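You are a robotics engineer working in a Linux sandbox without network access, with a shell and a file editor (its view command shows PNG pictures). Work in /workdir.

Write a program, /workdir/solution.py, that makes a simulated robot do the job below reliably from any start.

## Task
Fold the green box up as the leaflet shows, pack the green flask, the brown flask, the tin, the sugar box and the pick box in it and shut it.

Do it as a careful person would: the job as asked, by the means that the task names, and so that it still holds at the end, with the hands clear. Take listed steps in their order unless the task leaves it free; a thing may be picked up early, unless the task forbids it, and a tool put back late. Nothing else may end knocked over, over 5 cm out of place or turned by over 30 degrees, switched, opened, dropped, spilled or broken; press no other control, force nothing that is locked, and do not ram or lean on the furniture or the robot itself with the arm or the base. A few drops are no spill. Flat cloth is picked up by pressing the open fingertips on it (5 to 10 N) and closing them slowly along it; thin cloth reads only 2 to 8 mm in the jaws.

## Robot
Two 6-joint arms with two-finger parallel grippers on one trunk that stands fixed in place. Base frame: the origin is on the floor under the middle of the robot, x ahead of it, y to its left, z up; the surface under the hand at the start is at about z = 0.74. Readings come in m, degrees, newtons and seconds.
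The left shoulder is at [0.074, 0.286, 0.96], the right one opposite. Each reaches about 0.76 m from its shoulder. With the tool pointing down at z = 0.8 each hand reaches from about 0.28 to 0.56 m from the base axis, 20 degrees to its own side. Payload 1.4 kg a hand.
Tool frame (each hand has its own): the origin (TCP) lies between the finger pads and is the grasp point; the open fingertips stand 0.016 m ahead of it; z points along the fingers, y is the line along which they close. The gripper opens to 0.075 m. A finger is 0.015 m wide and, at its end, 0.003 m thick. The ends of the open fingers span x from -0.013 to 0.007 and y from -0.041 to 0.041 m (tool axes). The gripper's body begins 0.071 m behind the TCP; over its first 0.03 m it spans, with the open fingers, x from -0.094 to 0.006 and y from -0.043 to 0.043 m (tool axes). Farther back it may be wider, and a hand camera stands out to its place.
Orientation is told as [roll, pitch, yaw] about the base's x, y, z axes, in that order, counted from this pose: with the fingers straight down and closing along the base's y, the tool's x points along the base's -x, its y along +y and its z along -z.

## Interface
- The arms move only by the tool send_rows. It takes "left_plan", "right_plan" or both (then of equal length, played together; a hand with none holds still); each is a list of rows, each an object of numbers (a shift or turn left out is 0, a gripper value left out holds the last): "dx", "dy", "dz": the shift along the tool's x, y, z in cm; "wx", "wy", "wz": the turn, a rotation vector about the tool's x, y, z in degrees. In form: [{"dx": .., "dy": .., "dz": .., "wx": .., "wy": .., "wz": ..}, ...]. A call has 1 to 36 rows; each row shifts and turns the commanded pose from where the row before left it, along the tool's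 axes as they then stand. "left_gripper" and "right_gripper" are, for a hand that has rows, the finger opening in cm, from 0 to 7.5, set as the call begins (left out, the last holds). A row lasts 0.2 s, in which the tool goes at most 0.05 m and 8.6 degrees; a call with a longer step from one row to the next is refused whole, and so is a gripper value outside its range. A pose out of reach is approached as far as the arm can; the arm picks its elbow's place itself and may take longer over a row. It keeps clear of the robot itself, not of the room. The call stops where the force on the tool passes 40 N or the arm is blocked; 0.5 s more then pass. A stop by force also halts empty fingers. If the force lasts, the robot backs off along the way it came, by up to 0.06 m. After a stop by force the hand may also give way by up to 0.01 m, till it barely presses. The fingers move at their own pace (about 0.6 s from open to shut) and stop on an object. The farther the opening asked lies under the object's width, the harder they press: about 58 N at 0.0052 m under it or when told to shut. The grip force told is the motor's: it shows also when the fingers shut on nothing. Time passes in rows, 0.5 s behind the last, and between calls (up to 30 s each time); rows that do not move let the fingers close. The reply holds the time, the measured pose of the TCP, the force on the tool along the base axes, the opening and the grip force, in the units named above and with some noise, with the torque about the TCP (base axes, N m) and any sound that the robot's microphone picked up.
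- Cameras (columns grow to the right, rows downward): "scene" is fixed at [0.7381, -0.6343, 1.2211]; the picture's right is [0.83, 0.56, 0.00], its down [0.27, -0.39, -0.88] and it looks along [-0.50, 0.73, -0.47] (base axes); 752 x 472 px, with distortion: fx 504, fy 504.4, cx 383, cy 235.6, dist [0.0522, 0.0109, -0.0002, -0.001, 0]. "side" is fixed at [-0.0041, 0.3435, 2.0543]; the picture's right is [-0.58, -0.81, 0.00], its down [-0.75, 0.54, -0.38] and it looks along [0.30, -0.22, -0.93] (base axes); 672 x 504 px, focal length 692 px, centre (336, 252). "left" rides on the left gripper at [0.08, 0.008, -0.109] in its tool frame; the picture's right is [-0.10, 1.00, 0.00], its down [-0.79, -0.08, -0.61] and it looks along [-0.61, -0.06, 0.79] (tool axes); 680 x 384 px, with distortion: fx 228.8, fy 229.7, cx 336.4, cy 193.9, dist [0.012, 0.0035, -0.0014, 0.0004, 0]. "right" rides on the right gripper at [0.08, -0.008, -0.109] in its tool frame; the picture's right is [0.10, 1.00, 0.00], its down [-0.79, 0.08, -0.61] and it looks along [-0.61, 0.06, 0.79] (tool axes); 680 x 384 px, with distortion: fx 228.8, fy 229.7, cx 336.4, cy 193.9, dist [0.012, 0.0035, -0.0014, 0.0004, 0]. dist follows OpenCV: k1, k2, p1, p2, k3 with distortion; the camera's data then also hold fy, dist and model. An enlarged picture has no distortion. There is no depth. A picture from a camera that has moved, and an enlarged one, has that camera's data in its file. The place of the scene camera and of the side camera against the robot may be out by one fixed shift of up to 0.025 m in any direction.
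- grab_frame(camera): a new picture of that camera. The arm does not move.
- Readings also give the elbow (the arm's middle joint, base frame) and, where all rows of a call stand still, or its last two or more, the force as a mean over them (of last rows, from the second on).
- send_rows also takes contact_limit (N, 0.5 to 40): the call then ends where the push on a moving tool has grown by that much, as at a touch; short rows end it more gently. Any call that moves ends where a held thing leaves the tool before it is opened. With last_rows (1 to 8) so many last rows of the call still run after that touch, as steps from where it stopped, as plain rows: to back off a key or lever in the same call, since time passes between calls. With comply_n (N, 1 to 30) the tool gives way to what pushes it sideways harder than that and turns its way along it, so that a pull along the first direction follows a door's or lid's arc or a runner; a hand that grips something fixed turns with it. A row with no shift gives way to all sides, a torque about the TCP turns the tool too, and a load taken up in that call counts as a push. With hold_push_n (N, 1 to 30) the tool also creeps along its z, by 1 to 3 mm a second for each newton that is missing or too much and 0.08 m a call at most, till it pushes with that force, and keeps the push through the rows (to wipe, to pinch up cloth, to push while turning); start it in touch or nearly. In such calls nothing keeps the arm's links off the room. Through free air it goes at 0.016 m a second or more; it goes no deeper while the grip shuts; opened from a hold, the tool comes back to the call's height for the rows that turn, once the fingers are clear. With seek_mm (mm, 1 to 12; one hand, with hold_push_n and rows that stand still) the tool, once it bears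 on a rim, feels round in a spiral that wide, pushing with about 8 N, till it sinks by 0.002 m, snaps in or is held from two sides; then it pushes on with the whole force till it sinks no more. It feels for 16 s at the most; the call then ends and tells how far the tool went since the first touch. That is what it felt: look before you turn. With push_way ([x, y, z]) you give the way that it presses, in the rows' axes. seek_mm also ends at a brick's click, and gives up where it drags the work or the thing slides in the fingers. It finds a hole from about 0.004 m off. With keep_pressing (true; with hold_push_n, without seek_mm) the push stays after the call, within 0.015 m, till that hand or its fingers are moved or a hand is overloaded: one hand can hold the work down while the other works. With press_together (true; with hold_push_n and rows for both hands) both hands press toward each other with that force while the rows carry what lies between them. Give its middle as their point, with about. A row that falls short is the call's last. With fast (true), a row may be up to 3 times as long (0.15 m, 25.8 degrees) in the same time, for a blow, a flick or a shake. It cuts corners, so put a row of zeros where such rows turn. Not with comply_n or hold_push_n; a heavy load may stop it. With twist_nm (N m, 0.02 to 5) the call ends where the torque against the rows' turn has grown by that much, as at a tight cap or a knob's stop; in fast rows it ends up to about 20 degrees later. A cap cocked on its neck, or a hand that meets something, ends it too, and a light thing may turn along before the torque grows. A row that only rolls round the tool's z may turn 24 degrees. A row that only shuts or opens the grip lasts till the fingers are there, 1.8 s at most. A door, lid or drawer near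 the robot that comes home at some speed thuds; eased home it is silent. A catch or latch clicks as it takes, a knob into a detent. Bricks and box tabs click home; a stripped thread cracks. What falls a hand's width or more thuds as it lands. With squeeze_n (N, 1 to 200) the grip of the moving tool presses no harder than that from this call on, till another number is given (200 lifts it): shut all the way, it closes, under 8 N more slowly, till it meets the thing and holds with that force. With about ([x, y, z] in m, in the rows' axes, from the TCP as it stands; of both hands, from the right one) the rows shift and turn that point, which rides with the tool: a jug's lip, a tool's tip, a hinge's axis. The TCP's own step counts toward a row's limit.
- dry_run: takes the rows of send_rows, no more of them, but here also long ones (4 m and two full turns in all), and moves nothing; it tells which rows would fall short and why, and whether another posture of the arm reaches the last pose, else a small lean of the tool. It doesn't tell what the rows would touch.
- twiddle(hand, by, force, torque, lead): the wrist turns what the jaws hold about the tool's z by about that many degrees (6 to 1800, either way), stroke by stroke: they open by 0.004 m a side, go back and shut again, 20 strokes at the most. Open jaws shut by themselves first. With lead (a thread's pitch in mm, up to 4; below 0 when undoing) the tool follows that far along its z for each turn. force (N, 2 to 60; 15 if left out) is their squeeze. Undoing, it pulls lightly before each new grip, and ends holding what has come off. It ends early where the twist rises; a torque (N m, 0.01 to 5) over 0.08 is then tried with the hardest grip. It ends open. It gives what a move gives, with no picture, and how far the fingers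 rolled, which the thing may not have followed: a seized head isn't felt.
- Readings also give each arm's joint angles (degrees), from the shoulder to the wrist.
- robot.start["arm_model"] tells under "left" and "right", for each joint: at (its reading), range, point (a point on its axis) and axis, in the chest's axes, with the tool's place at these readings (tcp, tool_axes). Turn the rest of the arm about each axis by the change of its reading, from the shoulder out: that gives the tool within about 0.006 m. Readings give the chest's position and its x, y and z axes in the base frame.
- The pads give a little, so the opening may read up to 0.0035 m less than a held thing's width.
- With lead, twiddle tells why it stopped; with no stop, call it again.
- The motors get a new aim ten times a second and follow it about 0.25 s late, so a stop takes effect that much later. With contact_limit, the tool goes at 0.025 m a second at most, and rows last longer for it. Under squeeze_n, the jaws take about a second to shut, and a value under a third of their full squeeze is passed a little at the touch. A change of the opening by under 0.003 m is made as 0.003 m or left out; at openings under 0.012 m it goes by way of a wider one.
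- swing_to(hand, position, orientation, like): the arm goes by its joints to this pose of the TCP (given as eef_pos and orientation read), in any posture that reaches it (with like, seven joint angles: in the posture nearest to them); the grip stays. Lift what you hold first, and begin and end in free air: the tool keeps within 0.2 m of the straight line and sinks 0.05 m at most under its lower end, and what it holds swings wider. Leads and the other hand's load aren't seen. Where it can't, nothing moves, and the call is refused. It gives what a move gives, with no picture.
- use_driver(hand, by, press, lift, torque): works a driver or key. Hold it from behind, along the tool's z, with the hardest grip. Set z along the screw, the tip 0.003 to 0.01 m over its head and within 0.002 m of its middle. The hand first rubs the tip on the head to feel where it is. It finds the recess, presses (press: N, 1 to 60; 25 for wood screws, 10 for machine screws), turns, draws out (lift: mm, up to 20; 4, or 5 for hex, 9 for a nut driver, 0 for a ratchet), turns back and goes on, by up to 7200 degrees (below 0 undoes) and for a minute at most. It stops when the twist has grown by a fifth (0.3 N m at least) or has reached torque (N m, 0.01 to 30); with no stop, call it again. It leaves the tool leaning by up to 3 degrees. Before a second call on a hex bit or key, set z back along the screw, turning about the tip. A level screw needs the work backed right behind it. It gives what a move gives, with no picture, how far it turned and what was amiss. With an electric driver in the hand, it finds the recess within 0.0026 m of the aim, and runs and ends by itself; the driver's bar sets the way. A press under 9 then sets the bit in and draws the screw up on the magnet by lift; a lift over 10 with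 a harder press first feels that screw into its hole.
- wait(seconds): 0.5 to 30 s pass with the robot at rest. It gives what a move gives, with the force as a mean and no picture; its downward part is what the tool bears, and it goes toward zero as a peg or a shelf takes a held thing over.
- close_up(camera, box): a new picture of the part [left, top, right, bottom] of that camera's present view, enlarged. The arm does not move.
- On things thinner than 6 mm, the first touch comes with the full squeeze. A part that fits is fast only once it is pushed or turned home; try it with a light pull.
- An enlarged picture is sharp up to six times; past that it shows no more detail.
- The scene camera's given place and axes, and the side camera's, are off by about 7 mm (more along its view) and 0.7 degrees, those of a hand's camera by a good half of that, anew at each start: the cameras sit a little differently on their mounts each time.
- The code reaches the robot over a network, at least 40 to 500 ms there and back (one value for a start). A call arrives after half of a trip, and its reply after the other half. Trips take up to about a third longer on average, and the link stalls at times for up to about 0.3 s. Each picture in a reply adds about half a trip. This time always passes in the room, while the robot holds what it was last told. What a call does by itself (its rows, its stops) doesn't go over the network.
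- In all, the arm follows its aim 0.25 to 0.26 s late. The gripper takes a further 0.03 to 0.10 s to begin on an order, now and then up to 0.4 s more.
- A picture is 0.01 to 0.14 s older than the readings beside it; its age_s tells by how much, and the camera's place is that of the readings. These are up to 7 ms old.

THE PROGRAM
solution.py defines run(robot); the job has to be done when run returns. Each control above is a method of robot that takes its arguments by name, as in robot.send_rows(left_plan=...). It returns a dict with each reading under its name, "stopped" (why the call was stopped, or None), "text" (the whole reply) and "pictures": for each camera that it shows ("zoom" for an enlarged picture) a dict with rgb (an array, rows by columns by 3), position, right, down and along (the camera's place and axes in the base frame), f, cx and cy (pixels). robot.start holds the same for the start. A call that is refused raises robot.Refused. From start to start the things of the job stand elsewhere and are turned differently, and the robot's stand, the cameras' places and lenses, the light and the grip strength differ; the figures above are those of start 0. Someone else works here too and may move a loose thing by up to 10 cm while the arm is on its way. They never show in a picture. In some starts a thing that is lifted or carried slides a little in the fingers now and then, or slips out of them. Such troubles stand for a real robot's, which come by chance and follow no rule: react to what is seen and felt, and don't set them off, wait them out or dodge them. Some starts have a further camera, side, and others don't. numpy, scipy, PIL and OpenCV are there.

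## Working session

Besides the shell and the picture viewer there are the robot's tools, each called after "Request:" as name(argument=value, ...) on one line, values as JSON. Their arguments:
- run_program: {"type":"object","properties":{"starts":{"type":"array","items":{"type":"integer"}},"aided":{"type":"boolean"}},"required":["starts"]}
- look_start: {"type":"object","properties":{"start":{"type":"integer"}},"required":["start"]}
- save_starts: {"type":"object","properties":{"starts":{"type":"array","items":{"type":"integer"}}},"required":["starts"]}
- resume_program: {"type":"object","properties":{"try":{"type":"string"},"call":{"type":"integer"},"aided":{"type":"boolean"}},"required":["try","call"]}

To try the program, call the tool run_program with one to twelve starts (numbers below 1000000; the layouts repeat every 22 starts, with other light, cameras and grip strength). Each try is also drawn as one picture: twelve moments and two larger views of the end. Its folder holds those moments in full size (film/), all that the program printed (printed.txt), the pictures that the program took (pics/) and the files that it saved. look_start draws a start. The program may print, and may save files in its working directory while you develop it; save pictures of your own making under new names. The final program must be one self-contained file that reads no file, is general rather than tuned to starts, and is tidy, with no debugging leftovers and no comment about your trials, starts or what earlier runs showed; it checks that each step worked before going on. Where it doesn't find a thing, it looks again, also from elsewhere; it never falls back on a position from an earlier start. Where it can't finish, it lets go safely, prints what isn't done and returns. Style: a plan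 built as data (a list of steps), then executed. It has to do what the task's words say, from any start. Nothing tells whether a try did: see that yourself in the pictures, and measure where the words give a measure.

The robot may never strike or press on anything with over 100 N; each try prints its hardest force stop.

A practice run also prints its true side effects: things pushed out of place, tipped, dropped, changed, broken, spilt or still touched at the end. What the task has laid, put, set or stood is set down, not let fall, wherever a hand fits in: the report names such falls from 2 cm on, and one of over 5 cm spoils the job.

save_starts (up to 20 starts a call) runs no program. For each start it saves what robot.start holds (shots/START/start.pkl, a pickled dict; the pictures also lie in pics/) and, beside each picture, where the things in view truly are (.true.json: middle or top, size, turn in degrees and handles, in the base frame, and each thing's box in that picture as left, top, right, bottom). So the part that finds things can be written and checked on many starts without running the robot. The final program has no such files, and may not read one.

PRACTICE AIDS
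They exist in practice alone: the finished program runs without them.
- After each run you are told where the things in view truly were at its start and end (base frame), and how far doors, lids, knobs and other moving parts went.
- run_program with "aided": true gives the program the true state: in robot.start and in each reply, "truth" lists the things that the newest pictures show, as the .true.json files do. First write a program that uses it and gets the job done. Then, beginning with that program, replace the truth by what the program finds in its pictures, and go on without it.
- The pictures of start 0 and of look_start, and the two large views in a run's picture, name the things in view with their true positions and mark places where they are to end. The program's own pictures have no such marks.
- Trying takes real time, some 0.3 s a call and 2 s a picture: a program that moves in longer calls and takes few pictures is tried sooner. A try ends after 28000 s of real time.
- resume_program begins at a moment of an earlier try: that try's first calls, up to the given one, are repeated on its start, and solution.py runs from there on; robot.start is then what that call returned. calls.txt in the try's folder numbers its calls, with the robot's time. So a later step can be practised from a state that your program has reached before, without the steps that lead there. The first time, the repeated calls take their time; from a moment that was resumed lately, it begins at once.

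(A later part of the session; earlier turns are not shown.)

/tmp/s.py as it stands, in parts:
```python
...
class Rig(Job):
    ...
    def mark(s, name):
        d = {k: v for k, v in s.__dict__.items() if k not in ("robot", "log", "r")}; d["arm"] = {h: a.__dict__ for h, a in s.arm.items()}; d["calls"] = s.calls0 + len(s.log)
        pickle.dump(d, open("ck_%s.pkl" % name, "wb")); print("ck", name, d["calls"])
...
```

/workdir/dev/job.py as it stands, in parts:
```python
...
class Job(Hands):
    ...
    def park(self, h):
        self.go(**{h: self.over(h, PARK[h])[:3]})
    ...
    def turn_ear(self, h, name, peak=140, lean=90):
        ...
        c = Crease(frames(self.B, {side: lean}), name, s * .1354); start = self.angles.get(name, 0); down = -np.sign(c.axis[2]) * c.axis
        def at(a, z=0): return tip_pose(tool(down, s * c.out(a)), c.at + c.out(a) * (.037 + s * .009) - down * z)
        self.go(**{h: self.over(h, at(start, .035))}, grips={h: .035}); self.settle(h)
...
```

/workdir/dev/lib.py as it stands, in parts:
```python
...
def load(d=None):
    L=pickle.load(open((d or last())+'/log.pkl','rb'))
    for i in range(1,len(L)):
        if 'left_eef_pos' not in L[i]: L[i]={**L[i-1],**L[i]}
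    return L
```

```bash
cd /workdir && cat dev/model.py dev/exp.py dev/e4.py dev/e3.py dev/mk.sh dev/mock.py dev/v.py dev/lib.py
```

```text
TABLE = 0.74
THICK = 0.0028
def _mirror(half):
    return half + [(-u, v) for u, v in half[::-1]]
def _panels():
    P = {"base": (None, None, None, _mirror([(106.4, -81.6), (106.4, 81.8)])),
         "front": ("base", (0, 81.8), (1, 0), _mirror([(107.8, 81.8), (107.8, 135)])),
         "top": ("front", (0, 135), (1, 0), _mirror([(103.6, 135), (103.6, 142)])),
         "inner": ("top", (0, 142), (1, 0), _mirror([(103.3, 142), (100.3, 192.2), (77, 192.2), (74.5, 195.5), (44, 195.5), (41.5, 192.2)])),
         "back": ("base", (0, -81.6), (-1, 0), _mirror([(106.4, -134.6), (106.4, -81.6)])),
         "lid": ("back", (0, -134.6), (-1, 0), _mirror([(102.4, -287.5), (102.4, -134.6)])),
         "flap": ("lid", (0, -287.5), (-1, 0), _mirror([(85.3, -331.5), (98, -287.5)]))}
    for n, s in (("far", 1), ("near", -1)):
        def side(points): return [(s * u, v) for u, v in points][::s]
        P[n] = ("base", (s * 106.4, 0), (0, -s), side([(106.4, -78.3), (159.5, -78.3), (159.5, 78.3), (106.4, 78.3)]))
        P[n + " front ear"] = (n, (s * 133, 78.3), (1, 0), side([(110, 78.3), (157.5, 78.3), (157.5, 118), (147.5, 138), (110, 138)]))
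        P[n + " back ear"] = (n, (s * 133, -78.3), (-1, 0), side([(110, -138), (147.5, -138), (157.5, -118), (157.5, -78.3), (110, -78.3)]))
        P[n + " wing"] = ("lid", (s * 101.9, -211), (0, -s), side([(101.9, -280.7), (146.8, -262), (146.8, -189.5), (137.5, -171), (129, -158), (120, -148.8), (110.5, -142.8), (101.9, -140.8)]))
    return P
PANELS = _panels()
OUTLINE = {n: np.array([(u / 1000, v / 1000, 0) for u, v in p[3]]) for n, p in PANELS.items()}
def frames(B, angles):
    F = {"base": B}
    for n, (parent, at, axis, _) in PANELS.items():
        if parent:
            R = rot((*axis, 0), angles.get(n, 0)); c = np.array([*at, 0]) / 1000
            F[n] = F[parent] @ pose(R, c - R @ c)
    return F
def inside(poly, P):
    a, b = poly[:, None, :2], np.roll(poly, -1, 0)[:, None, :2]
    x, y = P[None, :, 0], P[None, :, 1]
    cross = ((a[..., 1] > y) != (b[..., 1] > y)) & (x < (b[..., 0] - a[..., 0]) * (y - a[..., 1]) / (b[..., 1] - a[..., 1] + 1e-12) + a[..., 0])
    return cross.sum(0) % 2 == 1
def hits(F, eye, P):
    """For rays from eye through P: per panel the ray parameter of the hit (inf if none)."""
    out = []
    for n in PANELS:
        I = inv(F[n]); e = apply(I, eye); d = apply(I, P) - e
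        t = -e[2] / np.where(np.abs(d[:, 2]) < 1e-9, 1e-9, d[:, 2])
        out.append(np.where((t > 0) & inside(OUTLINE[n], e + d * t[:, None]), t, np.inf))
    return np.array(out)
def _samples(gap=0.006):
    S = []
    for i, (n, poly) in enumerate(OUTLINE.items()):
        for a, b in zip(poly, np.roll(poly, -1, 0)):
            L = np.linalg.norm(b - a); k = int(round(L / gap))
            if L < 0.008: continue
            t = (b - a) / L
            for s in (np.arange(k) + .5) / k:
                S.append((i, *(a + (b - a) * s), *t, t[1], -t[0], 0))
    S = np.array(S)
    return S[:, 0].astype(int), S[:, 1:4], S[:, 4:7], S[:, 7:10]
S_PANEL, S_POINT, S_ALONG, S_OUT = _samples()
def greenness(rgb):
    f = cv2.GaussianBlur(rgb.astype(np.float32), (0, 0), 0.7)
    return f[..., 1] - 0.5 * (f[..., 0] + f[..., 2])
def draw_model(pic, F, C=None, colour=(255, 0, 255), im=None, k=1):
    im = cv2.resize(pic["rgb"], None, fx=k, fy=k, interpolation=cv2.INTER_CUBIC) if im is None else im
    C = cam_pose(pic) if C is None else C
    T = np.array(list(F[n] for n in PANELS))[S_PANEL]
    up = np.sign(np.einsum("ni,ni->n", C[:3, 3] - T[:, :3, 3], T[:, :3, 2]))
    P = np.einsum("nij,nj->ni", T[:, :3, :3], S_POINT) + T[:, :3, 3] + T[:, :3, 2] * up[:, None] * THICK / 2
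    vis = (hits(F, C[:3, 3], P).min(0) > 0.995) & (apply(inv(C), P)[:, 2] > .02)
    for x, y in (project(pic, P[vis], C) + .5) * k - .5:
        if abs(x) < 5000 and abs(y) < 5000: cv2.circle(im, (int(round(x)), int(round(y))), 1, colour, -1)
    return im
def nudge(T, d):
    return T @ pose(Rot.from_rotvec(d[3:]).as_matrix(), d[:3])
def edge_matches(pic, C, F, reach):
    """Outline samples that stand against something not green, and the green border found near each."""
    if "green" not in pic:
        pic["green"] = greenness(pic["rgb"])
    G = pic["green"]; H, W = G.shape; eye = C[:3, 3]
    T = np.array([F[n] for n in PANELS])[S_PANEL]
    up = np.sign(np.einsum("ni,ni->n", eye - T[:, :3, 3], T[:, :3, 2]))
    local = S_POINT + np.outer(up, [0, 0, THICK / 2])
    P, A, O = [np.einsum("nij,nj->ni", T[:, :3, :3], v) for v in (local, S_ALONG, S_OUT)]
    P = P + T[:, :3, 3]
    xy = project(pic, P, C); t = project(pic, P + A * 1e-3, C) - xy
    n = np.column_stack([t[:, 1], -t[:, 0]]); n /= np.linalg.norm(n, axis=1)[:, None] + 1e-12
    o = np.einsum("ni,ni->n", project(pic, P + O * 1e-3, C) - xy, n); n *= np.sign(o)[:, None]
    ray = P - eye; dist = np.linalg.norm(ray, axis=1)
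    N = np.cross(A, ray); N /= np.linalg.norm(N, axis=1)[:, None] + 1e-12; N *= np.sign(np.einsum("ni,ni->n", N, O))[:, None]
    ok = (apply(inv(C), P)[:, 2] > .03) & (xy[:, 0] > 3) & (xy[:, 0] < W - 4) & (xy[:, 1] > 3) & (xy[:, 1] < H - 4)
    idx = np.flatnonzero(ok)
    if len(idx):
        gap = np.maximum(.004, 3 * dist[idx] / pic["f"])[:, None]
        free = np.isinf(hits(F, eye, P[idx] + N[idx] * gap).min(0)) & np.isinf(hits(F, eye, P[idx] + N[idx] * gap * 2).min(0))
        idx = idx[free]
    if not len(idx):
        return idx, local[idx], xy[idx], n[idx], np.zeros(0), 0
    s = np.arange(-reach - 3, reach + 3.01, .5)
    Q = (xy[idx, None] + n[idx, None] * s[None, :, None]).astype(np.float32)
    prof = cv2.remap(G, Q[..., 0], Q[..., 1], cv2.INTER_LINEAR, borderMode=cv2.BORDER_REPLICATE)
    drop = prof[:, :-4] - prof[:, 4:]; s2 = s[2:-2]
    level = np.maximum(np.percentile(prof[:, :6], 70), 8)
    score = drop * np.exp(-0.5 * (s2 / (reach * .8 + 1)) ** 2)
    j = np.clip(score.argmax(1), 1, len(s2) - 2); r = np.arange(len(idx))
    a, b, c = drop[r, j - 1], drop[r, j], drop[r, j + 1]
    off = s2[j] + .5 * np.clip(.5 * (a - c) / np.minimum(a - 2 * b + c, -1e-6), -1, 1)
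    good = b > 0.15 * level
    total = len(idx); idx = idx[good]
    return idx, local[idx], xy[idx] + n[idx] * off[good, None], n[idx], np.minimum(b[good] / (.4 * level), 1), total
def fit_camera(pic, F, C, reaches=(24, 16, 10, 6, 4, 3, 3), prior=(.02, .1)):
    C0 = C
    for reach in reaches:
        idx, local, target, n, w, total = edge_matches(pic, C, F, reach)
        if len(idx) < 10: return C, 0, 99
        T = np.array([F[k] for k in PANELS])[S_PANEL[idx]]
        P = np.einsum("nij,nj->ni", T[:, :3, :3], local) + T[:, :3, 3]
        def res(C): return np.einsum("ni,ni->n", project(pic, P, C) - target, n)
        for it in range(4):
            r = res(C); J = np.column_stack([(res(nudge(C, e * 1e-5)) - r) / 1e-5 for e in np.eye(6)])
            ww = w / (1 + (r / (reach / 4)) ** 2) ** 2
            D = inv(C0) @ C; d0 = np.r_[D[:3, 3], np.radians(rotvec(D[:3, :3]))]; L = np.diag(np.repeat(prior, 3) ** -2.)
            C = nudge(C, -np.linalg.solve(J.T @ (J * ww[:, None]) + L, J.T @ (ww * r) + L @ d0))
    r = res(C)
    return C, int((np.abs(r) < 1).sum()), total
def true_name(n): return n[10:].replace("left", "far").replace("right", "near").replace("lid wing", "wing").replace("lid flap", "flap").replace(" side", "").replace("wall top", "top").replace(" wall", "")
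class Rig(Job):
    calls0 = 0; off = None
    def mark(s, name):
        d = {k: v for k, v in s.__dict__.items() if k not in ("robot", "log", "r")}; d["arm"] = {h: a.__dict__ for h, a in s.arm.items()}; d["calls"] = s.calls0 + len(s.log)
        pickle.dump(d, open("ck_%s.pkl" % name, "wb")); print("ck", name, d["calls"])
    def restore(s, path):
        d = pickle.load(open("/workdir/runs/" + path, "rb"))
        for h, a in d.pop("arm").items(): s.arm[h].__dict__.update(a)
        s.__dict__.update(d); s.calls0 = d["calls"]
        s.force = {h: np.r_[f, TIP][:6] for h, f in s.force.items()}; s.lead = {h: np.clip(f, -1, 1) for h, f in s.lead.items()}
        if "left_eef_pos" not in s.r: s.r = s.robot.wait(seconds=.5); s.calls0 += 1
    def zoom(s, P, size, tag="v", cam="scene"):
        p = s.fixed[cam]; H, W = p["rgb"].shape[:2]; P = apply(s.B, P)
        c = project(p, P); k = size * p["f"] / np.linalg.norm(P - p["position"]) / 2
        b = [max(0, c[0] - k * W / H), max(0, c[1] - k), min(W, c[0] + k * W / H), min(H, c[1] + k)]
        return s.take(s.robot.close_up(camera=cam, box=[int(v) for v in b]), tag)["pictures"]["zoom"]
    def truth(s):
        T = (s.log[-1] if s.log else s.r).get("truth", []); b = [t for t in T if t["name"] == "green box"]
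        return (pose(rot(UP, b[0]["yaw"] + 180), (*b[0]["centre"][:2], .7414)) if b else None), {true_name(t["name"]): t["now"] for t in T if "now" in t}, (b[0] if b else None)
    def peek(s):
        B, a, _ = s.truth(); s.last_truth = a
        if B is not None: s.B = s.off @ B
        s.angles.update(a)
    quiet = ()
    def show(s, h, tag="", only=None):
        if any(tag.startswith(q) for q in s.quiet): return
        T = inv(s.B) @ s.now(h); G = inv(s.B) @ s.goal(h); B, a, b = s.truth(); r = lambda v, k=1000: " ".join("%.0f" % (x * k) for x in v)
        box = "" if B is None or s.off is None else "box %s %.0f t%d" % (r((inv(s.B) @ s.off @ B)[:2, 3]), rotvec((inv(s.B) @ s.off @ B)[:3, :3])[2], b["tilt"])
        print(tag, "tip", r(apply(T, s.force[h][3:])), "err", r(apply(T, s.force[h][3:]) - apply(G, s.force[h][3:])), "F", " ".join("%.1f" % x for x in s.felt(h)), "w%.0f" % (s.width(h) * 1000), box, "|", ", ".join("%s=%.0f" % (k, v) for k, v in sorted(a.items()) if (k in only if only else abs(v) > 2)), *[l for l in s.r.get("text", "").splitlines() if "sound" in l.lower() or "click" in l.lower()])
    def save(s): pickle.dump(s.log, open("log.pkl", "wb"))
def guarded(f):
    def run(robot):
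        import traceback
        g = Rig(robot)
        try: f(g)
        except Exception as e: print("FAILED", repr(e), [(t.name, t.lineno) for t in traceback.extract_tb(e.__traceback__)][1:4])
        g.save()
    return run
@guarded
def run(g):
    g.restore("048_start0/ck_sides.pkl"); h = "left"; g.quiet = ("hover", "press", "off", "slid", "held", "dwelt", "sweep 60", "sweep 100", "sweep 45", "sweep 70", "rolled", "fork", "turned")
    N = ["front", "top", "inner", "far", "far front ear", "near", "near front ear"]
    g.hold("right", (-.02, -.26), (180, -10, -15)); g.picture("side"); g.peek()
    g.pinch(h, "inner", -.025, (180, 0, 0), length=.0502, behind=.002, peak=45); g.picture("left"); g.peek(); assert g.angles["inner"] > 9 or "mock" in __import__("os").getcwd(); inner = g.angles["inner"]
    for name in ("far front ear", "near front ear", "near back ear", "far back ear"):
        g.picture("side"); g.peek(); g.turn_ear(h, name)
    g.park(h); g.picture("side"); g.peek(); g.show(h); g.angles.update(top=0, inner=inner); g.mark("ears")
    g.sweep(h, "inner", -.025, (180, 0, 0), (60, 100, 140), length=.0502, height=.03, only=N[:3], dwell=6); g.mark("inner"); g.peek(); assert g.angles["top"] < 45
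    g.angles.update(front=0); g.pinch(h, "front", -.025, (180, 0, 0), length=.0616, slide=.02, height=.07, behind=.004); g.peek(); g.mark("front0")
    g.sweep(h, "front", -.02, (180, 0, 0), (45, 70, 85), length=.0616, height=.03, only=N, stay=True, clear=.015); g.mark("front")
    g.roll_in(h); g.mark("squeezed"); g.zoom((0, .05, .03), .2)
    g.go([Way(None), Way(shifted(g.goal("left"), .08 * UP))], grips={"left": .03}, squeeze_n=200); g.show("left", "open"); g.park("left"); g.park("right"); g.picture("side"); g.show("left"); g.mark("tray"); g.zoom((0, .0, .03), .3); g.picture("left", "v")
@guarded
def run(g):
    g.quiet = ("hover", "press", "off", "sweep", "close")
    g.find(); g.off = g.B @ inv(g.truth()[0])
    g.calibrate("left", [(-.06, .05, .12, 0, 0, 15), (0, -.05, .1, 60, 0, 10)])
    g.drag(pose(p=(.395, .36, g.B[2, 3]))); g.picture("scene"); g.peek(); print("B", g.B[:3, 3], rotvec(g.B[:3, :3]))
    g.calibrate("left", [(-.06, .05, .12, 0, 0, 15), (.1, -.02, .1, 85, 0, 10), (-.1, -.05, .1, 85, 0, 10), (.0, -.1, .1, -75, 20, 10), (0.1, -.2, .1, 0, -25, 35)])
    g.park("left")
    g.calibrate("right", [(-.08, -.3, .14, 0, 0, 25), (-.03, -.25, .1, 70, 0, 30), (0, -.2, .1, -70, 15, 35), (0, -.15, .1, 0, -20, 45)])
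    g.mark("flat")
    for name, at, hatt, firm in (("near", (0, -.19), (180, -21, -21), (12, 20, 28)), ("far", (-.03, -.19), (330, -7, -14), (24,))):
        g.hold("right", at, hatt); g.picture("scene"); g.peek()
        g.pinch("left", name, -.02, (270, 0, 0)); g.picture("left"); g.peek()
        g.sweep("left", name, -.02, (270, 0, 0), (100, 138), height=.03, extra=1, firm=firm); g.park("left")
    g.picture("scene"); g.peek(); g.mark("sides")
#!/bin/bash
cd /workdir; cat dev/kin.py dev/model.py dev/core.py dev/hands.py dev/job.py dev/exp.py "$@" > solution.py
"""Ideal robot, to catch crashes and reach problems: mock.py RUN_DIR [log index] ; env A="far=20,..." sets the truth angles, BOX=x,y"""
import sys, os, runpy
exec(open('/workdir/dev/lib.py').read())
if sys.argv[1].startswith('shots'): L=[pickle.load(open(sys.argv[1]+'/start.pkl','rb'))]
else: L=load(sys.argv[1])
k=int(sys.argv[2]) if len(sys.argv)>2 else len(L)
NAMES=["right side","left side","front wall","wall top","inner wall","back wall","lid","lid flap"]+[s+p for s in("left ","right ") for p in("front ear","back ear","lid wing")]
class R:
    class Refused(Exception): pass
    def __init__(s):
        s.start=dict(L[min(k,len(L))-1]); s.cmd={h:read_pose(s.start,h) for h in HANDS}; s.r=dict(s.start); s.n=0; s.rows=0
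        s.pics={**pickle.load(open('/workdir/shots/0/start.pkl','rb'))['pictures'],**{c:p for l in L[:k] for c,p in l['pictures'].items()}}
        T={t['name']:dict(t) for l in L[:k] for t in l.get('truth',[])}
        T.setdefault('green box',dict(name='green box',centre=[.371,.251,.741],yaw=-179,tilt=0))
        for n in NAMES:
            T.setdefault('green box '+n,dict(name='green box '+n,now=0))
            if T['green box '+n]['now']<5: T['green box '+n]['now']=float(os.environ.get('A',0)) if 'side' in n or 'wing' in n or 'flap' in n else 0
        s.start['truth']=list(T.values()); T={k:dict(v) for k,v in T.items()}
        if os.environ.get('BOX'): T['green box']['centre']=[*eval(os.environ['BOX']),.741]; T['green box']['yaw']=180
        s.r['truth']=[]
    def put(s,h): s.r[h+'_eef_pos']=list(s.cmd[h][:3,3]); s.r[h+'_orientation']=list(Rot.from_matrix(s.cmd[h][:3,:3]@DOWN).as_euler('xyz',degrees=True))
    def send_rows(s,**a):
        s.n+=1; s.rows+=len(a.get('left_plan') or a['right_plan'])
        for h in HANDS:
            for r in a.get(h+'_plan',[]):
                d=[r.get(x,0) for x in('dx','dy','dz','wx','wy','wz')]
                assert np.linalg.norm(d[:3])<=5 and np.linalg.norm(d[3:])<=8.6,d
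                s.cmd[h]=nudge(s.cmd[h],np.r_[np.array(d[:3])/100,np.radians(d[3:])])
            s.put(h)
            if h+'_gripper' in a: s.r[h+'_gripper_width']=a[h+'_gripper']/100
        return dict(s.r,pictures={},stopped=None,text='')
    def dry_run(s,**a): return dict(text="")
    def wait(s,seconds): return dict(s.r,pictures={},stopped=None)
    def grab_frame(s,camera):
        p=dict(s.pics.get(camera) or next(iter(s.pics.values()))); p['rgb']=p['rgb']*0; p.pop('green',0)
        return dict(pictures={camera:p},stopped=None,truth=s.r['truth'])
    def close_up(s,camera,box): return dict(pictures={'zoom':next(iter(s.pics.values()))},stopped=None,truth=s.r['truth'])
os.makedirs('/tmp/mock',exist_ok=True); os.chdir('/tmp/mock')
import io, contextlib
buf=io.StringIO(); r=R(); t0=time.time()
try:
    with contextlib.redirect_stdout(buf): runpy.run_path('/workdir/solution.py')['run'](r)
finally:
    print('mock calls',r.n,'rows',r.rows,'cpu %.0f'%(time.time()-t0),'| last:',buf.getvalue().splitlines()[-1:])
exec(open('/workdir/dev/lib.py').read())
tag=sys.argv[1] if len(sys.argv)>1 else 'v'; cols=int(sys.argv[2]) if len(sys.argv)>2 else 3; k=float(sys.argv[3]) if len(sys.argv)>3 else .6
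L=load(sys.argv[4] if len(sys.argv)>4 else None); ims=[]
for l in L:
    if l['tag'].startswith(tag):
        for p in l['pictures'].values():
            im=(255*(p['rgb']/255.)**.75).astype(np.uint8); cv2.putText(im,l['tag'],(5,25),0,.8,(255,255,0),2); ims.append(im)
sheet(ims,cols,'v',k)
import os, sys
for f in ('kin','model','core'): exec(open('/workdir/dev/%s.py'%f).read())
def sheet(ims, cols, name, k=1):
    ims=[cv2.resize(i,None,fx=k,fy=k,interpolation=cv2.INTER_AREA) for i in ims]
    h=max(i.shape[0] for i in ims); w=max(i.shape[1] for i in ims); rows=-(-len(ims)//cols)
    M=np.zeros((rows*h,cols*w,3),np.uint8)
    for j,i in enumerate(ims): M[j//cols*h:j//cols*h+i.shape[0], j%cols*w:j%cols*w+i.shape[1]]=i
    cv2.imwrite('/workdir/pics/%s.png'%name,M[:,:,::-1])
def true_box(l):
    b=[t for t in l["truth"] if t["name"]=="green box"][0]
    return pose(rot([0,0,1], b["yaw"] + 180), (*b["centre"][:2], .7414))
def last(k=1):
    import glob
    return sorted(glob.glob('/workdir/runs/*'))[-k]
def load(d=None):
    L=pickle.load(open((d or last())+'/log.pkl','rb'))
    for i in range(1,len(L)):
        if 'left_eef_pos' not in L[i]: L[i]={**L[i-1],**L[i]}
    return L
```

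View /workdir/start0/pics/000_scene.png

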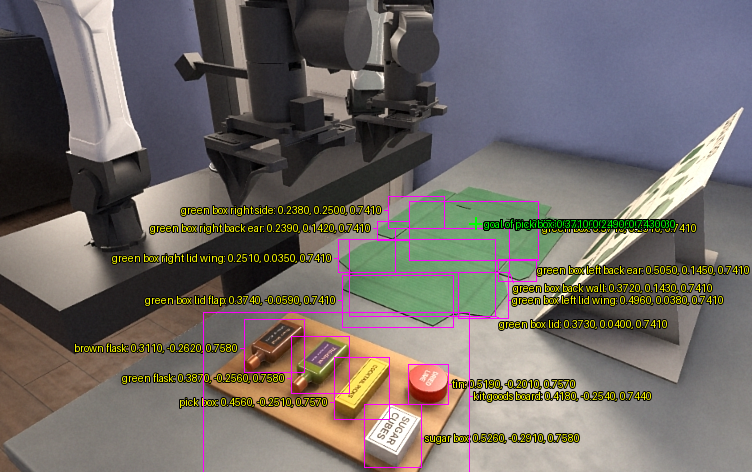

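```bash
cd /workdir && python3 - <<'E'
s=open('dev/e4.py').read()
s=s.replace('inner = g.angles["inner"]\n','inner = g.angles["inner"]; g.park(h); g.mark("inner0")\n')
open('dev/e4.py','w').write(s)
E
dev/mk.sh dev/e4.py; python3 dev/mock.py runs/048_start0 80; tail -5 runs/051_start0/printed.txt
python3 - <<'E'
import pickle
for n in ('sides','ears'):
    d=pickle.load(open('/workdir/runs/048_start0/ck_%s.pkl'%n,'rb')); print(d['calls'], d['angles'], d['B'][:3,3])
E
```

```text
mock calls 78 rows 835 cpu 3 | last: ['ck tray 172']
close 6 tip -26 149 -2 err -1 -5 -2 F 0.1 -8.5 -19.0 w51 box -0 0 0 t0 | inner=0
roll 8 tip -25 135 -2 err -0 -5 -3 F 0.9 -9.1 -20.6 w48 box -0 0 0 t0 | inner=40, top=8
FAILED Trouble('the left hand does not reach so far [-32.  41.  78.  58.  89. -43.]') [('run', 586), ('turn_ear', 519), ('go', 366)]
80 {'back': -0.0, 'front': 0.0, 'far': 83.78999999999999, 'near': 86.8, 'top': 0.0, 'far back ear': -13.3, 'far front ear': 0.0, 'near back ear': -12.9, 'inner': 0.0, 'near front ear': -12.7, 'lid': 0.0, 'near wing': 0.1, 'flap': 0.0, 'far wing': 0.1} [0.41131463 0.3590388  0.7414    ]
121 {'back': -0.5, 'front': 0.0, 'far': 83.9, 'near': 85.3, 'top': -0.0, 'far back ear': 79.9, 'far front ear': 80.6, 'near back ear': 78.8, 'inner': -0.0, 'near front ear': 79.6, 'lid': 0.4, 'near wing': 0.1, 'flap': 0.0, 'far wing': 0.1} [0.41330949 0.35802859 0.7414    ]
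```

```bash
cd /workdir && sed -i 's/tip_pose(tool(down, s \* c.out(a)), c.at/tip_pose(tool(down, s * c.out(max(a, 0))), c.at/' dev/job.py && grep -n "max(a, 0)" dev/job.py | cut -c1-150; sed -i 's/s.angles.update(a)$/s.angles.update(a)/' dev/exp.py; dev/mk.sh dev/e4.py; python3 dev/mock.py runs/048_start0 80
```

```text
95:        def at(a, z=0): return tip_pose(tool(down, s * c.out(max(a, 0))), c.at + c.out(a) * (.037 + s * .009) - down * z)
mock calls 78 rows 815 cpu 3 | last: ['ck tray 172']
```

Request:
resume_program(try="048_start0", call=80, aided=true)

```text
start 0: the program ran to its end; ended at 402 s after 86 calls; force stops 0; side effects: none; picture: runs/052_start0/film.png
truly, at the start (base frame, m): green box middle [0.371, 0.251, 0.741], turned -179.0 degrees; green flask middle [0.387, -0.256, 0.758], turned -86.0 degrees; green box inside top [0.371, 0.249, 0.743], turned -179.0 degrees; brown flask middle [0.311, -0.262, 0.758], turned -86.0 degrees; tin middle [0.519, -0.201, 0.757], turned -86.0 degrees; sugar box middle [0.526, -0.291, 0.758], turned -86.0 degrees; pick box middle [0.456, -0.251, 0.757], turned -86.0 degrees; green box right lid wing middle [0.251, 0.035, 0.741], turned to 0.0 degrees (shut 90.0, open 0.0); green box lid middle [0.373, 0.04, 0.741], turned to 0.0 degrees (shut 90.0, open 0.0); green box right back ear middle [0.239, 0.142, 0.741], turned to 0.0 degrees (shut 90.0, open 0.0); green box back wall middle [0.372, 0.143, 0.741], turned to -0.0 degrees (shut 90.0, open 0.0); green box lid flap middle [0.374, -0.059, 0.741], turned to 0.0 degrees (shut 90.0, open 0.0); kit goods board middle [0.418, -0.254, 0.744], turned -86.0 degrees; green box right side middle [0.238, 0.25, 0.741], turned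 to 0.0 degrees (shut 90.0, open 0.0); green box left lid wing middle [0.496, 0.038, 0.741], turned to 0.0 degrees (shut 90.0, open 0.0); green box left back ear middle [0.505, 0.145, 0.741], turned to 0.0 degrees (shut 90.0, open 0.0)
truly, at the end (base frame, m): green box middle [0.423, 0.369, 0.742], turned -179.0 degrees; green flask middle [0.387, -0.256, 0.758], turned -86.0 degrees; green box inside top [0.423, 0.368, 0.743], turned -179.0 degrees; brown flask middle [0.311, -0.262, 0.758], turned -86.0 degrees; tin middle [0.519, -0.201, 0.757], turned -86.0 degrees; sugar box middle [0.526, -0.291, 0.758], turned -86.0 degrees; pick box middle [0.456, -0.251, 0.757], turned -86.0 degrees; green box right front ear middle [0.343, 0.449, 0.77], turned to 84.4 degrees (shut 90.0, open 0.0); green box inner wall middle [0.422, 0.47, 0.808], turned to 73.6 degrees (shut 90.0, open 0.0); green box right side middle [0.315, 0.368, 0.768], turned to 86.4 degrees (shut 90.0, open 0.0); green box wall top middle [0.422, 0.486, 0.786], turned to 7.6 degrees (shut 90.0, open 0.0); green box front wall middle [0.422, 0.468, 0.762], turned to 50.9 degrees (shut 90.0, open 0.0); kit goods board middle [0.418, -0.254, 0.744], turned -86.0 degrees; green box right back ear middle [0.345, 0.285, 0.77], turned to 79.8 degrees (shut 90.0, open 0.0); green box left front ear middle [0.501, 0.451, 0.77], turned to 84.4 degrees (shut 90.0, open 0.0); green box left side middle [0.531, 0.371, 0.768], turned to 86.4 degrees (shut 90.0, open 0.0)
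truly, parts that move: green box right lid wing turns from 90 (shut) to 0 (open) degrees: 0 at the start, 0 to 0.1 on the way, 0.1 at the end; green box lid turns from 90 (shut) to 0 (open) degrees: 0 at the start, 0 to 1.5 on the way, 0.2 at the end; green box right back ear turns from 90 (shut) to 0 (open) degrees: 0 at the start, -12.9 to 137.2 on the way, 79.8 at the end; green box back wall turns from 90 (shut) to 0 (open) degrees: -0 at the start, -0.3 to 0.4 on the way, -0.3 at the end; green box lid flap turns from 90 (shut) to 0 (open) degrees: 0 at the start, 0 to 0.1 on the way, 0.1 at the end; green box right side turns from 90 (shut) to 0 (open) degrees: 0 at the start, 0 to 91.3 on the way, 86.4 at the end; green box left lid wing turns from 90 (shut) to 0 (open) degrees: 0 at the start, 0 to 0.1 on the way, 0.1 at the end; green box left back ear turns from 90 (shut) to 0 (open) degrees: 0 at the start, -13.3 to 137 on the way, 79.6 at the end
r0 90
free tip 66 89 81 err 5 2 2 F -0.5 -0.3 -1.3 w14 box 6 -0 -1 t0 | far=88, far front ear=80
free tip -71 86 77 err 8 2 -2 F -0.9 -0.1 0.3 w14 box -0 -0 0 t0 | near=86, near front ear=80
free tip -72 -83 77 err 7 0 -2 F -0.5 0.1 0.3 w14 box -1 0 0 t0 | near=88, near back ear=80
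free tip 67 -84 83 err 6 2 4 F -0.6 -0.5 -1.1 w14 box 3 -0 0 t0 | far=88, far back ear=80
 tip -116 94 180 err 2 1 2 F -0.1 -0.0 -2.4 w14 box -0 0 0 t0 | far back ear=80, near=88, near back ear=80, near front ear=80
ck ears 130
sweep 140 tip -26 118 32 err -1 4 6 F 0.5 -3.0 -4.5 w75 box -0 0 0 t0 | front=4, inner=115, top=12
free tip -23 122 83 err 2 1 4 F -0.4 -0.0 1.1 w75 box -0 0 0 t0 | front=1, inner=69, top=1
ck inner 137
close 18 tip -25 93 -1 err -0 -3 -2 F -0.3 -8.1 -19.0 w62 box -0 0 0 t0 | front=1
roll 7 tip -23 75 -2 err 2 -3 -4 F -0.2 -9.0 -19.0 w59 box -0 0 0 t0 | front=45, top=4
ck front0 143
sweep 85 tip -23 82 51 err -3 -6 3 F 0.3 -2.4 0.1 w75 box -0 0 0 t1 | far front ear=89, front=89, inner=69, near=82, near front ear=89, top=2
ck front 148
over tip -21 87 48 err -1 0 -1 F 1.8 -1.2 0.3 w38 box -0 0 0 t1 | far front ear=89, front=84, inner=72, near=82, near front ear=89, top=2
20 tip -22 48 60 err -2 -2 1 F 0.3 -1.1 -2.8 w38 box -0 0 0 t0 | far front ear=89, front=89, inner=92, near=82, near front ear=89, top=4
down tip -21 47 44 err -1 -1 1 F 0.1 0.3 -5.3 w38 box -0 0 0 t0 | far front ear=90, front=89, inner=112, near=83, near front ear=90, top=7
w31 tip -23 55 40 err -3 0 10 F 0.5 0.0 -8.0 w32 box -0 0 0 t0 | far front ear=90, front=90, inner=117, near=83, near front ear=90, top=8
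w24 tip -22 61 39 err -2 1 21 F 0.9 0.3 -13.1 w26 box -0 0 0 t0 | far front ear=90, front=90, inner=119, near=84, near front ear=90, top=13
w15 tip -22 68 39 err -2 -1 23 F 0.9 0.9 -12.3 w22 box -0 0 0 t0 | far front ear=90, front=90, inner=121, near=84, near front ear=90, top=16
sq15 tip -22 76 39 err -2 -2 23 F 1.0 1.4 -10.3 w20 box -0 0 0 t0 | far front ear=90, front=90, inner=122, near=85, near front ear=90, top=19
sq30 tip -22 78 39 err -2 -1 23 F 1.0 1.3 -10.5 w17 box -0 0 0 t0 | far front ear=90, front=90, inner=126, near=86, near front ear=90, top=21
ck squeezed 159
open tip -17 81 99 err 3 3 3 F -0.4 -0.4 -0.6 w30 box -0 0 0 t0 | far front ear=84, front=51, inner=74, near=86, near front ear=84, top=8
 tip -119 91 179 err -1 -1 1 F -0.2 -0.3 -0.4 w30 box -1 -1 0 t0 | far=86, far front ear=84, front=51, inner=74, near=86, near back ear=80, near front ear=84, top=8
ck tray 164
```

```bash
cd /workdir && python3 dev/v.py v 2 0.9 && ls runs/052_start0 runs/052_start0/film
```

```text
runs/052_start0:
calls.txt
ck_ears.pkl
ck_front.pkl
ck_front0.pkl
ck_inner.pkl
ck_inner0.pkl
ck_squeezed.pkl
ck_tray.pkl
film
film.png
log.pkl
pics
printed.txt
solution.py

runs/052_start0/film:
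00_199s.png
01_212s.png
02_224s.png
03_254s.png
04_268s.png
05_283s.png
06_303s.png
07_319s.png
08_337s.png
09_376s.png
10_396s.png
11_402s.png
```

View /workdir/pics/v.png

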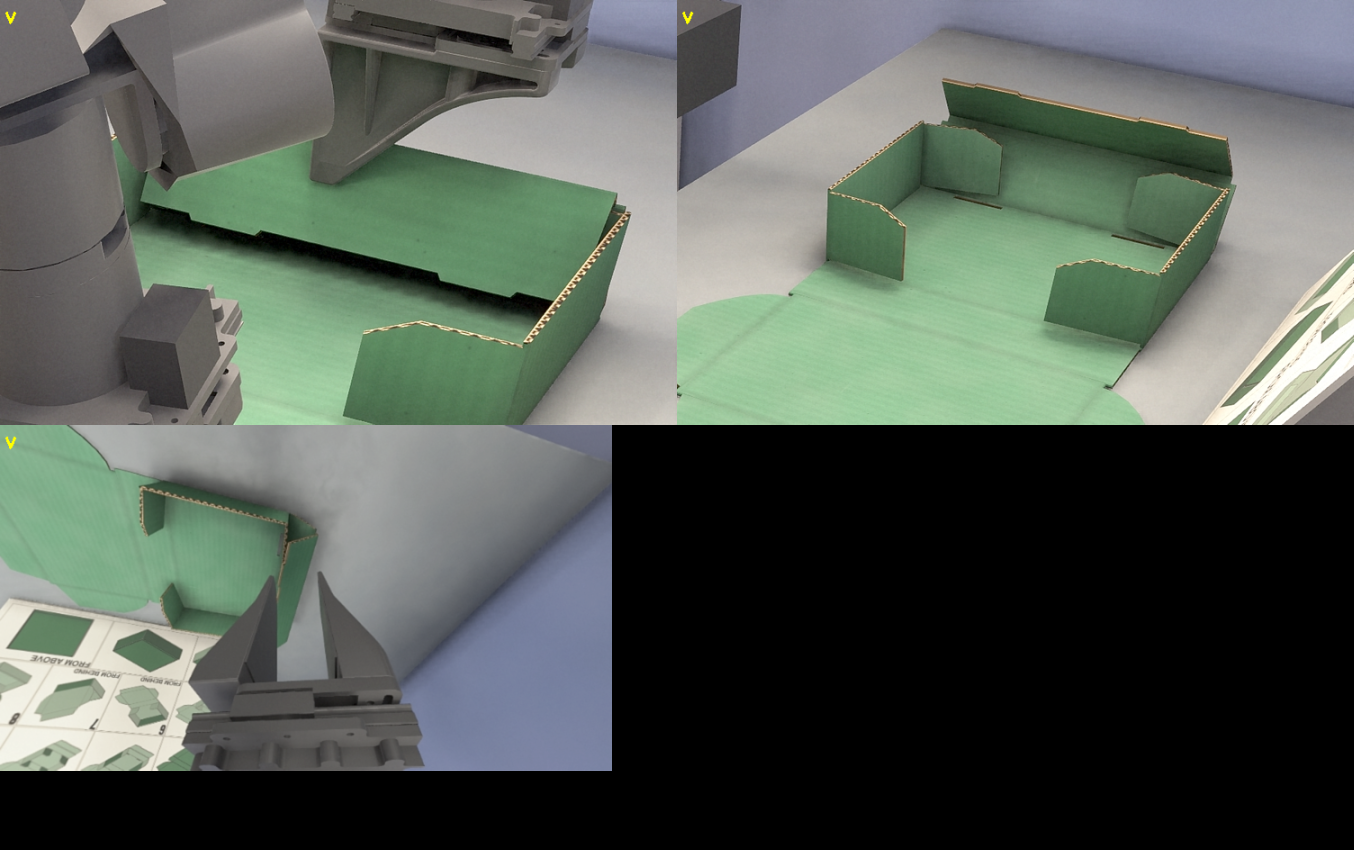

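```bash
cd /workdir
for r in 036 037 038 039 040 041; do echo == $r; grep -v "^hover\|^press\|^off\|^slid" runs/${r}_start0/printed.txt | cut -c1-170 | sed 's/far front ear/ffe/; s/near front ear/nfe/; s/box [-0-9 ]*t[0-9]* //' | tail -22; done
```

```text
== 036
rolled tip -23 84 43 err -3 1 -1 F 1.2 -2.5 0.8 w75 | front=87, inner=2, top=63
over tip -23 80 49 err -3 -3 5 F 0.7 -2.4 -0.3 w38 | front=90, inner=2, top=60
down tip -23 85 57 err -3 2 25 F 1.4 1.5 -15.2 w38 | front=92, inner=22, top=63
w28 tip -23 84 45 err -3 1 17 F 0.9 1.0 -11.4 w30 | front=91, inner=25, top=86
w18 tip -23 86 41 err -3 3 19 F 1.0 0.8 -13.6 w17 | front=90, inner=44, top=99
w11 tip -23 85 41 err -3 2 21 F 1.0 0.9 -14.1 w13 | front=90, inner=60, top=98
squeezed tip -23 85 41 err -3 2 21 F 1.0 0.9 -14.1 w13 | front=90, inner=60, top=98
ck squeezed 152
open tip -15 80 99 err 5 2 -1 F -0.7 -0.3 0.6 w30 | ffe=81, front=52, inner=31, near=83, nfe=82, top=73
 tip -98 101 178 err 2 3 -0 F -0.2 -0.4 0.2 w30 | inner=31, near back ear=80, nfe=82, top=73
ck tray 155
== 037
rolled tip -23 84 44 err -3 1 -0 F 1.3 -2.2 1.4 w75 | ffe=102, front=87, inner=2, top=63
over tip -23 80 48 err -3 -3 4 F 0.7 -2.1 0.7 w47 | ffe=106, front=91, inner=2, top=61
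down tip -22 39 59 err -2 3 19 F 0.9 -1.5 -15.7 w47 | ffe=110, front=92, inner=22, top=63
w47 tip -22 40 55 err -2 4 20 F 0.9 -0.7 -15.1 w47 | ffe=110, front=92, inner=27, top=63
w47 tip -22 40 53 err -2 4 18 F 0.9 -0.6 -19.3 w47 | ffe=110, front=91, inner=29, top=64
w47 tip -22 40 52 err -2 4 17 F 0.9 -0.5 -23.7 w47 | ffe=110, front=91, inner=30, top=64
w38 tip -23 45 50 err -3 -0 23 F 1.0 -0.0 -16.4 w39 | ffe=110, front=91, inner=25, top=72
w38 tip -23 54 47 err -3 9 20 F 1.2 -1.0 -19.9 w38 | ffe=94, front=81, inner=22, top=87
w38 tip -23 54 47 err -3 9 20 F 1.4 -0.7 -24.3 w38 | ffe=94, front=81, inner=22, top=88
w28 tip -23 63 47 err -3 8 28 F 1.2 -0.7 -20.1 w30 | ffe=91, front=82, inner=24, top=87
w28 tip -23 63 47 err -3 8 28 F 1.4 -0.2 -23.9 w30 | ffe=89, front=82, inner=24, top=87
w28 tip -24 63 45 err -4 7 26 F 1.5 0.3 -28.2 w29 | ffe=89, front=82, inner=24, top=87
w18 tip -23 72 48 err -3 7 32 F 1.3 0.2 -23.3 w20 | ffe=89, front=83, inner=27, top=87
w18 tip -23 72 48 err -3 7 32 F 1.4 0.5 -27.3 w20 | ffe=89, front=83, inner=26, top=87
w18 tip -24 71 47 err -4 6 31 F 1.5 0.9 -31.0 w20 | ffe=89, front=83, inner=26, top=87
squeezed tip -24 72 46 err -4 7 30 F 1.4 0.7 -31.0 w17 | front=84, inner=27, top=88
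ck squeezed 159
open tip -18 78 102 err 2 4 6 F -0.2 -0.8 -2.6 w30 | ffe=80, front=52, inner=14, near=83, nfe=82, top=74
 tip -99 100 181 err 1 2 3 F -0.1 -0.5 -2.6 w30 | inner=14, near back ear=80, nfe=82, top=73
ck tray 162
== 038
sweep 45 tip -25 121 27 err -5 -1 1 F 0.6 -4.3 -0.9 w75 | front=38, inner=3, top=73
narrow tip -26 118 29 err -6 -4 3 F 0.7 -4.1 -1.1 w46 | ffe=80, front=46, inner=3, near=82, nfe=81, top=73
75 tip -25 98 45 err -5 1 5 F 0.9 -3.5 -2.4 w46 | ffe=84, front=69, inner=3, near=80, nfe=85, top=70
90 tip -24 86 47 err -4 3 5 F 0.8 -3.9 -2.0 w46 | ffe=93, front=84, inner=1, near=80, nfe=91, top=57
wide tip -24 86 45 err -4 2 3 F 0.5 -3.0 0.0 w75 | ffe=96, front=85, inner=1, near=80, nfe=94, top=59
FAILED Trouble('the left hand does not reach so far [-37.  67.  57.  95.  48. -57.]') [('run', 579), ('roll_in', 526), ('go', 366)]
== 039
sweep 45 tip -25 121 27 err -5 -1 1 F 0.6 -4.3 -0.6 w75 | front=38, inner=3, top=73
narrow tip -26 118 29 err -6 -4 3 F 0.7 -4.3 -0.6 w46 | ffe=79, front=45, inner=3, near=82, nfe=81, top=73
75 tip -25 99 45 err -5 2 5 F 0.9 -3.6 -2.3 w46 | ffe=84, front=68, inner=3, near=80, nfe=84, top=71
90 tip -24 85 46 err -4 3 4 F 0.7 -3.9 -1.9 w46 | ffe=94, front=84, inner=1, near=80, nfe=91, top=57
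wide tip -23 86 45 err -3 3 3 F 0.6 -3.2 0.8 w75 | ffe=95, front=84, inner=1, near=80, nfe=93, top=59
rolled tip -24 86 42 err -4 2 -0 F 1.8 -1.6 2.6 w75 | ffe=94, front=84, inner=1, near=80, nfe=92, top=59
over tip -24 82 46 err -4 -1 4 F 1.2 -1.6 1.2 w47 | ffe=100, front=88, inner=2, near=81, nfe=98, top=59
down tip -23 39 59 err -3 3 19 F 0.9 -1.6 -15.6 w47 | ffe=110, front=92, inner=20, near=84, nfe=105, top=65
w47 tip -23 40 55 err -3 4 20 F 1.0 -0.7 -14.7 w47 | ffe=110, front=92, inner=25, near=85, nfe=105, top=65
w47 tip -23 40 53 err -3 4 18 F 1.0 -0.6 -19.9 w47 | ffe=110, front=91, inner=27, near=85, nfe=105, top=65
w38 tip -24 44 52 err -4 -1 25 F 1.1 0.1 -16.3 w40 | ffe=110, front=91, inner=22, near=87, nfe=104, top=72
w38 tip -24 45 51 err -4 -0 24 F 1.2 0.1 -22.0 w38 | ffe=109, front=90, inner=18, near=88, nfe=104, top=77
w28 tip -24 63 49 err -4 8 30 F 1.3 -0.6 -20.5 w29 | ffe=91, front=81, inner=18, near=90, nfe=89, top=90
w28 tip -24 63 48 err -4 8 29 F 1.5 -0.0 -25.2 w29 | ffe=89, front=81, inner=18, near=90, nfe=89, top=90
w18 tip -24 72 50 err -4 6 34 F 1.3 0.3 -24.1 w19 | ffe=89, front=82, inner=16, near=90, nfe=89, top=91
w18 tip -24 72 50 err -4 6 34 F 1.5 0.7 -28.9 w19 | ffe=89, front=82, inner=16, near=90, nfe=89, top=91
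squeezed tip -23 74 50 err -3 8 34 F 1.5 0.5 -29.6 w0 | front=83, inner=6, top=95
ck squeezed 156
open tip -18 82 103 err 2 8 7 F 0.1 -1.1 -1.7 w30 | ffe=80, front=52, inner=9, near=83, nfe=82, top=74
 tip -100 101 182 err 0 3 3 F 0.0 -0.6 -2.3 w30 | inner=9, near back ear=80, nfe=82, top=73
ck tray 159
== 040
26 tip -20 59 31 err 0 2 1 F 0.1 -0.2 -4.5 w26 | ffe=90, front=88, inner=49, near=90, nfe=90, top=97
deep tip -20 59 20 err -0 2 4 F 0.2 -0.1 -4.6 w26 | ffe=90, front=89, inner=56, near=90, nfe=90, top=97
18 tip -21 67 19 err -1 2 3 F 0.3 -0.0 -3.1 w21 | ffe=90, front=89, inner=66, near=90, nfe=90, top=95
sq15 tip -21 77 19 err -1 -2 3 F 0.1 0.5 -1.3 w21 | ffe=90, front=89, inner=67, near=90, nfe=90, top=94
time_s: 360.2
left_eef_pos: [0.3851, 0.4431, 0.775]
left_orientation: [-0.5, -1.8, -3.7]
left_wrist_force: [-5.5, -3.0, 4.6]
left_mean force: [-5.12, -3.98, 3.94]
left_ft_torque: [-0.04, -0.09, 0.08]
left_gripper_width: 0.0208
left_gripper_force: 17.8
left_joint angles: [-21.3, 38.8, 0.0, 101.2, 38.
sq30 tip -21 77 19 err -1 -2 3 F 0.2 0.6 -1.7 w20 | ffe=90, front=89, inner=69, near=90, nfe=90, top=93
open tip -19 79 96 err 1 1 -0 F -0.2 -0.2 0.8 w30 | ffe=82, front=52, inner=37, near=84, nfe=82, top=71
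 tip -102 100 178 err -2 2 -0 F 0.1 -0.6 1.5 w30 | far=83, ffe=82, front=52, inner=37, near=83, near back ear=79, nfe=82, top=71
ck tray 162
== 041
free tip -21 121 80 err 4 0 2 F -0.5 0.2 -0.8 w75 | front=1, inner=11, top=61
ck inner 125
close 6 tip -25 93 -2 err 0 -1 -2 F 1.2 0.7 -25.1 w68 | front=1
roll 11 tip -22 75 -4 err 3 -2 -6 F -0.4 -1.3 -22.1 w50 | front=43
ck front0 131
sweep 45 tip -23 122 29 err -3 -4 -1 F 0.2 -3.7 -0.5 w75 | ffe=74, front=35, inner=11, near=82, nfe=81, top=61
sweep 70 tip -23 111 51 err -3 7 6 F 0.8 -4.5 -1.9 w75 | ffe=75, front=48, inner=11, near=82, nfe=81, top=61
sweep 85 tip -23 91 55 err -3 3 7 F 0.5 -3.6 -3.4 w75 | ffe=86, front=75, inner=11, near=80, nfe=86, top=60
ck front 136
rolled tip -23 89 47 err -3 2 -2 F 1.4 -1.7 2.4 w75 | ffe=89, front=78, inner=11, near=80, nfe=87, top=57
over tip -23 83 53 err -3 -3 4 F 1.1 -1.0 1.4 w38 | ffe=97, front=84, inner=10, near=80, nfe=91, top=54
20 tip -22 48 65 err -2 -3 6 F 0.3 -1.4 -4.2 w38 | ffe=112, front=92, inner=13, near=83, nfe=104, top=61
down tip -22 48 61 err -2 -1 18 F 0.7 0.2 -13.4 w38 | ffe=113, front=92, inner=21, near=83, nfe=105, top=60
w31 tip -23 59 51 err -3 5 21 F 1.0 -0.6 -14.1 w31 | ffe=98, front=80, inner=17, near=89, nfe=89, top=88
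w24 tip -23 65 50 err -3 5 32 F 1.4 -0.1 -20.2 w25 | ffe=95, front=80, inner=16, near=90, nfe=89, top=90
w15 tip -23 74 51 err -3 4 35 F 1.1 0.6 -22.9 w16 | ffe=89, front=81, inner=16, near=90, nfe=89, top=91
sq15 tip -22 84 52 err -2 5 36 F 1.3 1.1 -21.1 w0 | ffe=89, front=79, inner=10, near=90, nfe=89, top=94
sq30 tip -22 84 52 err -2 6 36 F 1.3 1.1 -21.0 w0 | ffe=89, front=78, inner=10, near=90, nfe=89, top=94
ck squeezed 147
open tip -17 86 99 err 3 8 3 F -0.1 -1.3 -1.2 w30 | ffe=80, front=50, inner=10, near=83, nfe=81, top=62
 tip -102 99 182 err -2 1 3 F 0.3 -0.4 -2.6 w30 | far=81, ffe=80, front=50, inner=10, near=83, near back ear=80, nfe=81, top=61
ck tray 152
```

```bash
cd /workdir && tail -22 runs/040_start0/solution.py | cut -c1-420; head -12 runs/040_start0/printed.txt | cut -c1-200; ls runs/040_start0 runs/036_start0 runs/039_start0; cat runs/040_start0/calls.txt | tail -32 | cut -c1-120
```

```text
        print(tag, "tip", r(apply(T, s.force[h][3:])), "err", r(apply(T, s.force[h][3:]) - apply(G, s.force[h][3:])), "F", " ".join("%.1f" % x for x in s.felt(h)), "w%.0f" % (s.width(h) * 1000), box, "|", ", ".join("%s=%.0f" % (k, v) for k, v in sorted(a.items()) if (k in only if only else abs(v) > 2)), *[l for l in s.r.get("text", "").splitlines() if "sound" in l.lower() or "click" in l.lower()])
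    def save(s): pickle.dump(s.log, open("log.pkl", "wb"))
def guarded(f):
    def run(robot):
        import traceback
        g = Rig(robot)
        try: f(g)
        except Exception as e: print("FAILED", repr(e), [(t.name, t.lineno) for t in traceback.extract_tb(e.__traceback__)][1:4])
        g.save()
    return run
@guarded
def run(g):
    g.restore("036_start0/ck_squeezed.pkl"); h = "left"
    N = ["front", "top", "inner", "far", "far front ear", "near", "near front ear"]
    R = g.B[:3, :3] @ attitude(180); v = g.B[:3, 1]
    def at(w, z, down=0): return Way(tip_pose(R, apply(g.B, (-.02, .0832, z)), w / 2), -UP * down, .04, at=(0, -w / 2, TIP[2]))
    g.go(at(.026, .03, 3), grips={h: .026}, squeeze_n=200); g.show(h, "26", N)
    g.go(at(.026, .016, 3)); g.show(h, "deep", N)
    g.go(at(.018, .016, 1), grips={h: .018}); g.show(h, "18", N)
    g.go(at(.009, .016), grips={h: 0}, squeeze_n=15); g.go(Way(None, rest=2)); g.show(h, "sq15", N); print(g.r["text"][:300])
    g.go(Way(None, rest=3), grips={h: 0}, squeeze_n=30); g.show(h, "sq30", N)
    g.go([Way(None), Way(shifted(g.goal("left"), .08 * UP))], grips={"left": .03}, squeeze_n=200); g.show("left", "open"); g.park("left"); g.park("right"); g.picture("side"); g.show("left"); g.mark("tray"); g.zoom((0, .0, .03), .3); g.picture("left", "v")
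26 tip -20 59 31 err 0 2 1 F 0.1 -0.2 -4.5 w26 box 0 1 0 t0 | far front ear=90, front=88, inner=49, near=90, near front ear=90, top=97
deep tip -20 59 20 err -0 2 4 F 0.2 -0.1 -4.6 w26 box 0 1 0 t0 | far front ear=90, front=89, inner=56, near=90, near front ear=90, top=97
18 tip -21 67 19 err -1 2 3 F 0.3 -0.0 -3.1 w21 box 0 0 0 t0 | far front ear=90, front=89, inner=66, near=90, near front ear=90, top=95
sq15 tip -21 77 19 err -1 -2 3 F 0.1 0.5 -1.3 w21 box 0 0 0 t0 | far front ear=90, front=89, inner=67, near=90, near front ear=90, top=94
time_s: 360.2
left_eef_pos: [0.3851, 0.4431, 0.775]
left_orientation: [-0.5, -1.8, -3.7]
left_wrist_force: [-5.5, -3.0, 4.6]
left_mean force: [-5.12, -3.98, 3.94]
left_ft_torque: [-0.04, -0.09, 0.08]
left_gripper_width: 0.0208
left_gripper_force: 17.8
runs/036_start0:
calls.txt
ck_squeezed.pkl
ck_tray.pkl
film
film.png
log.pkl
pics
printed.txt
solution.py

runs/039_start0:
calls.txt
ck_squeezed.pkl
ck_tray.pkl
film
film.png
log.pkl
pics
printed.txt
solution.py

runs/040_start0:
calls.txt
ck_tray.pkl
film
film.png
log.pkl
pics
printed.txt
solution.py
133 329.6 s send_rows
134 329.7 s grab_frame
135 331.2 s send_rows
136 332.3 s send_rows
137 333.3 s send_rows
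138 335.8 s send_rows
139 337.2 s send_rows
140 338.6 s send_rows
141 338.7 s close_up
142 341.1 s send_rows
143 342.4 s send_rows
144 343.7 s send_rows
145 345.0 s send_rows
146 347.7 s send_rows
147 349.0 s send_rows
148 350.7 s send_rows
149 351.6 s send_rows
150 353.2 s send_rows
151 353.4 s close_up
152 354.2 s send_rows
153 355.3 s send_rows
154 356.3 s send_rows
155 357.6 s send_rows
156 358.9 s send_rows
157 360.2 s send_rows
158 361.6 s send_rows
159 363.8 s send_rows
160 365.8 s send_rows
161 370.5 s send_rows
162 370.6 s grab_frame
163 370.8 s close_up
164 371.0 s grab_frame
```

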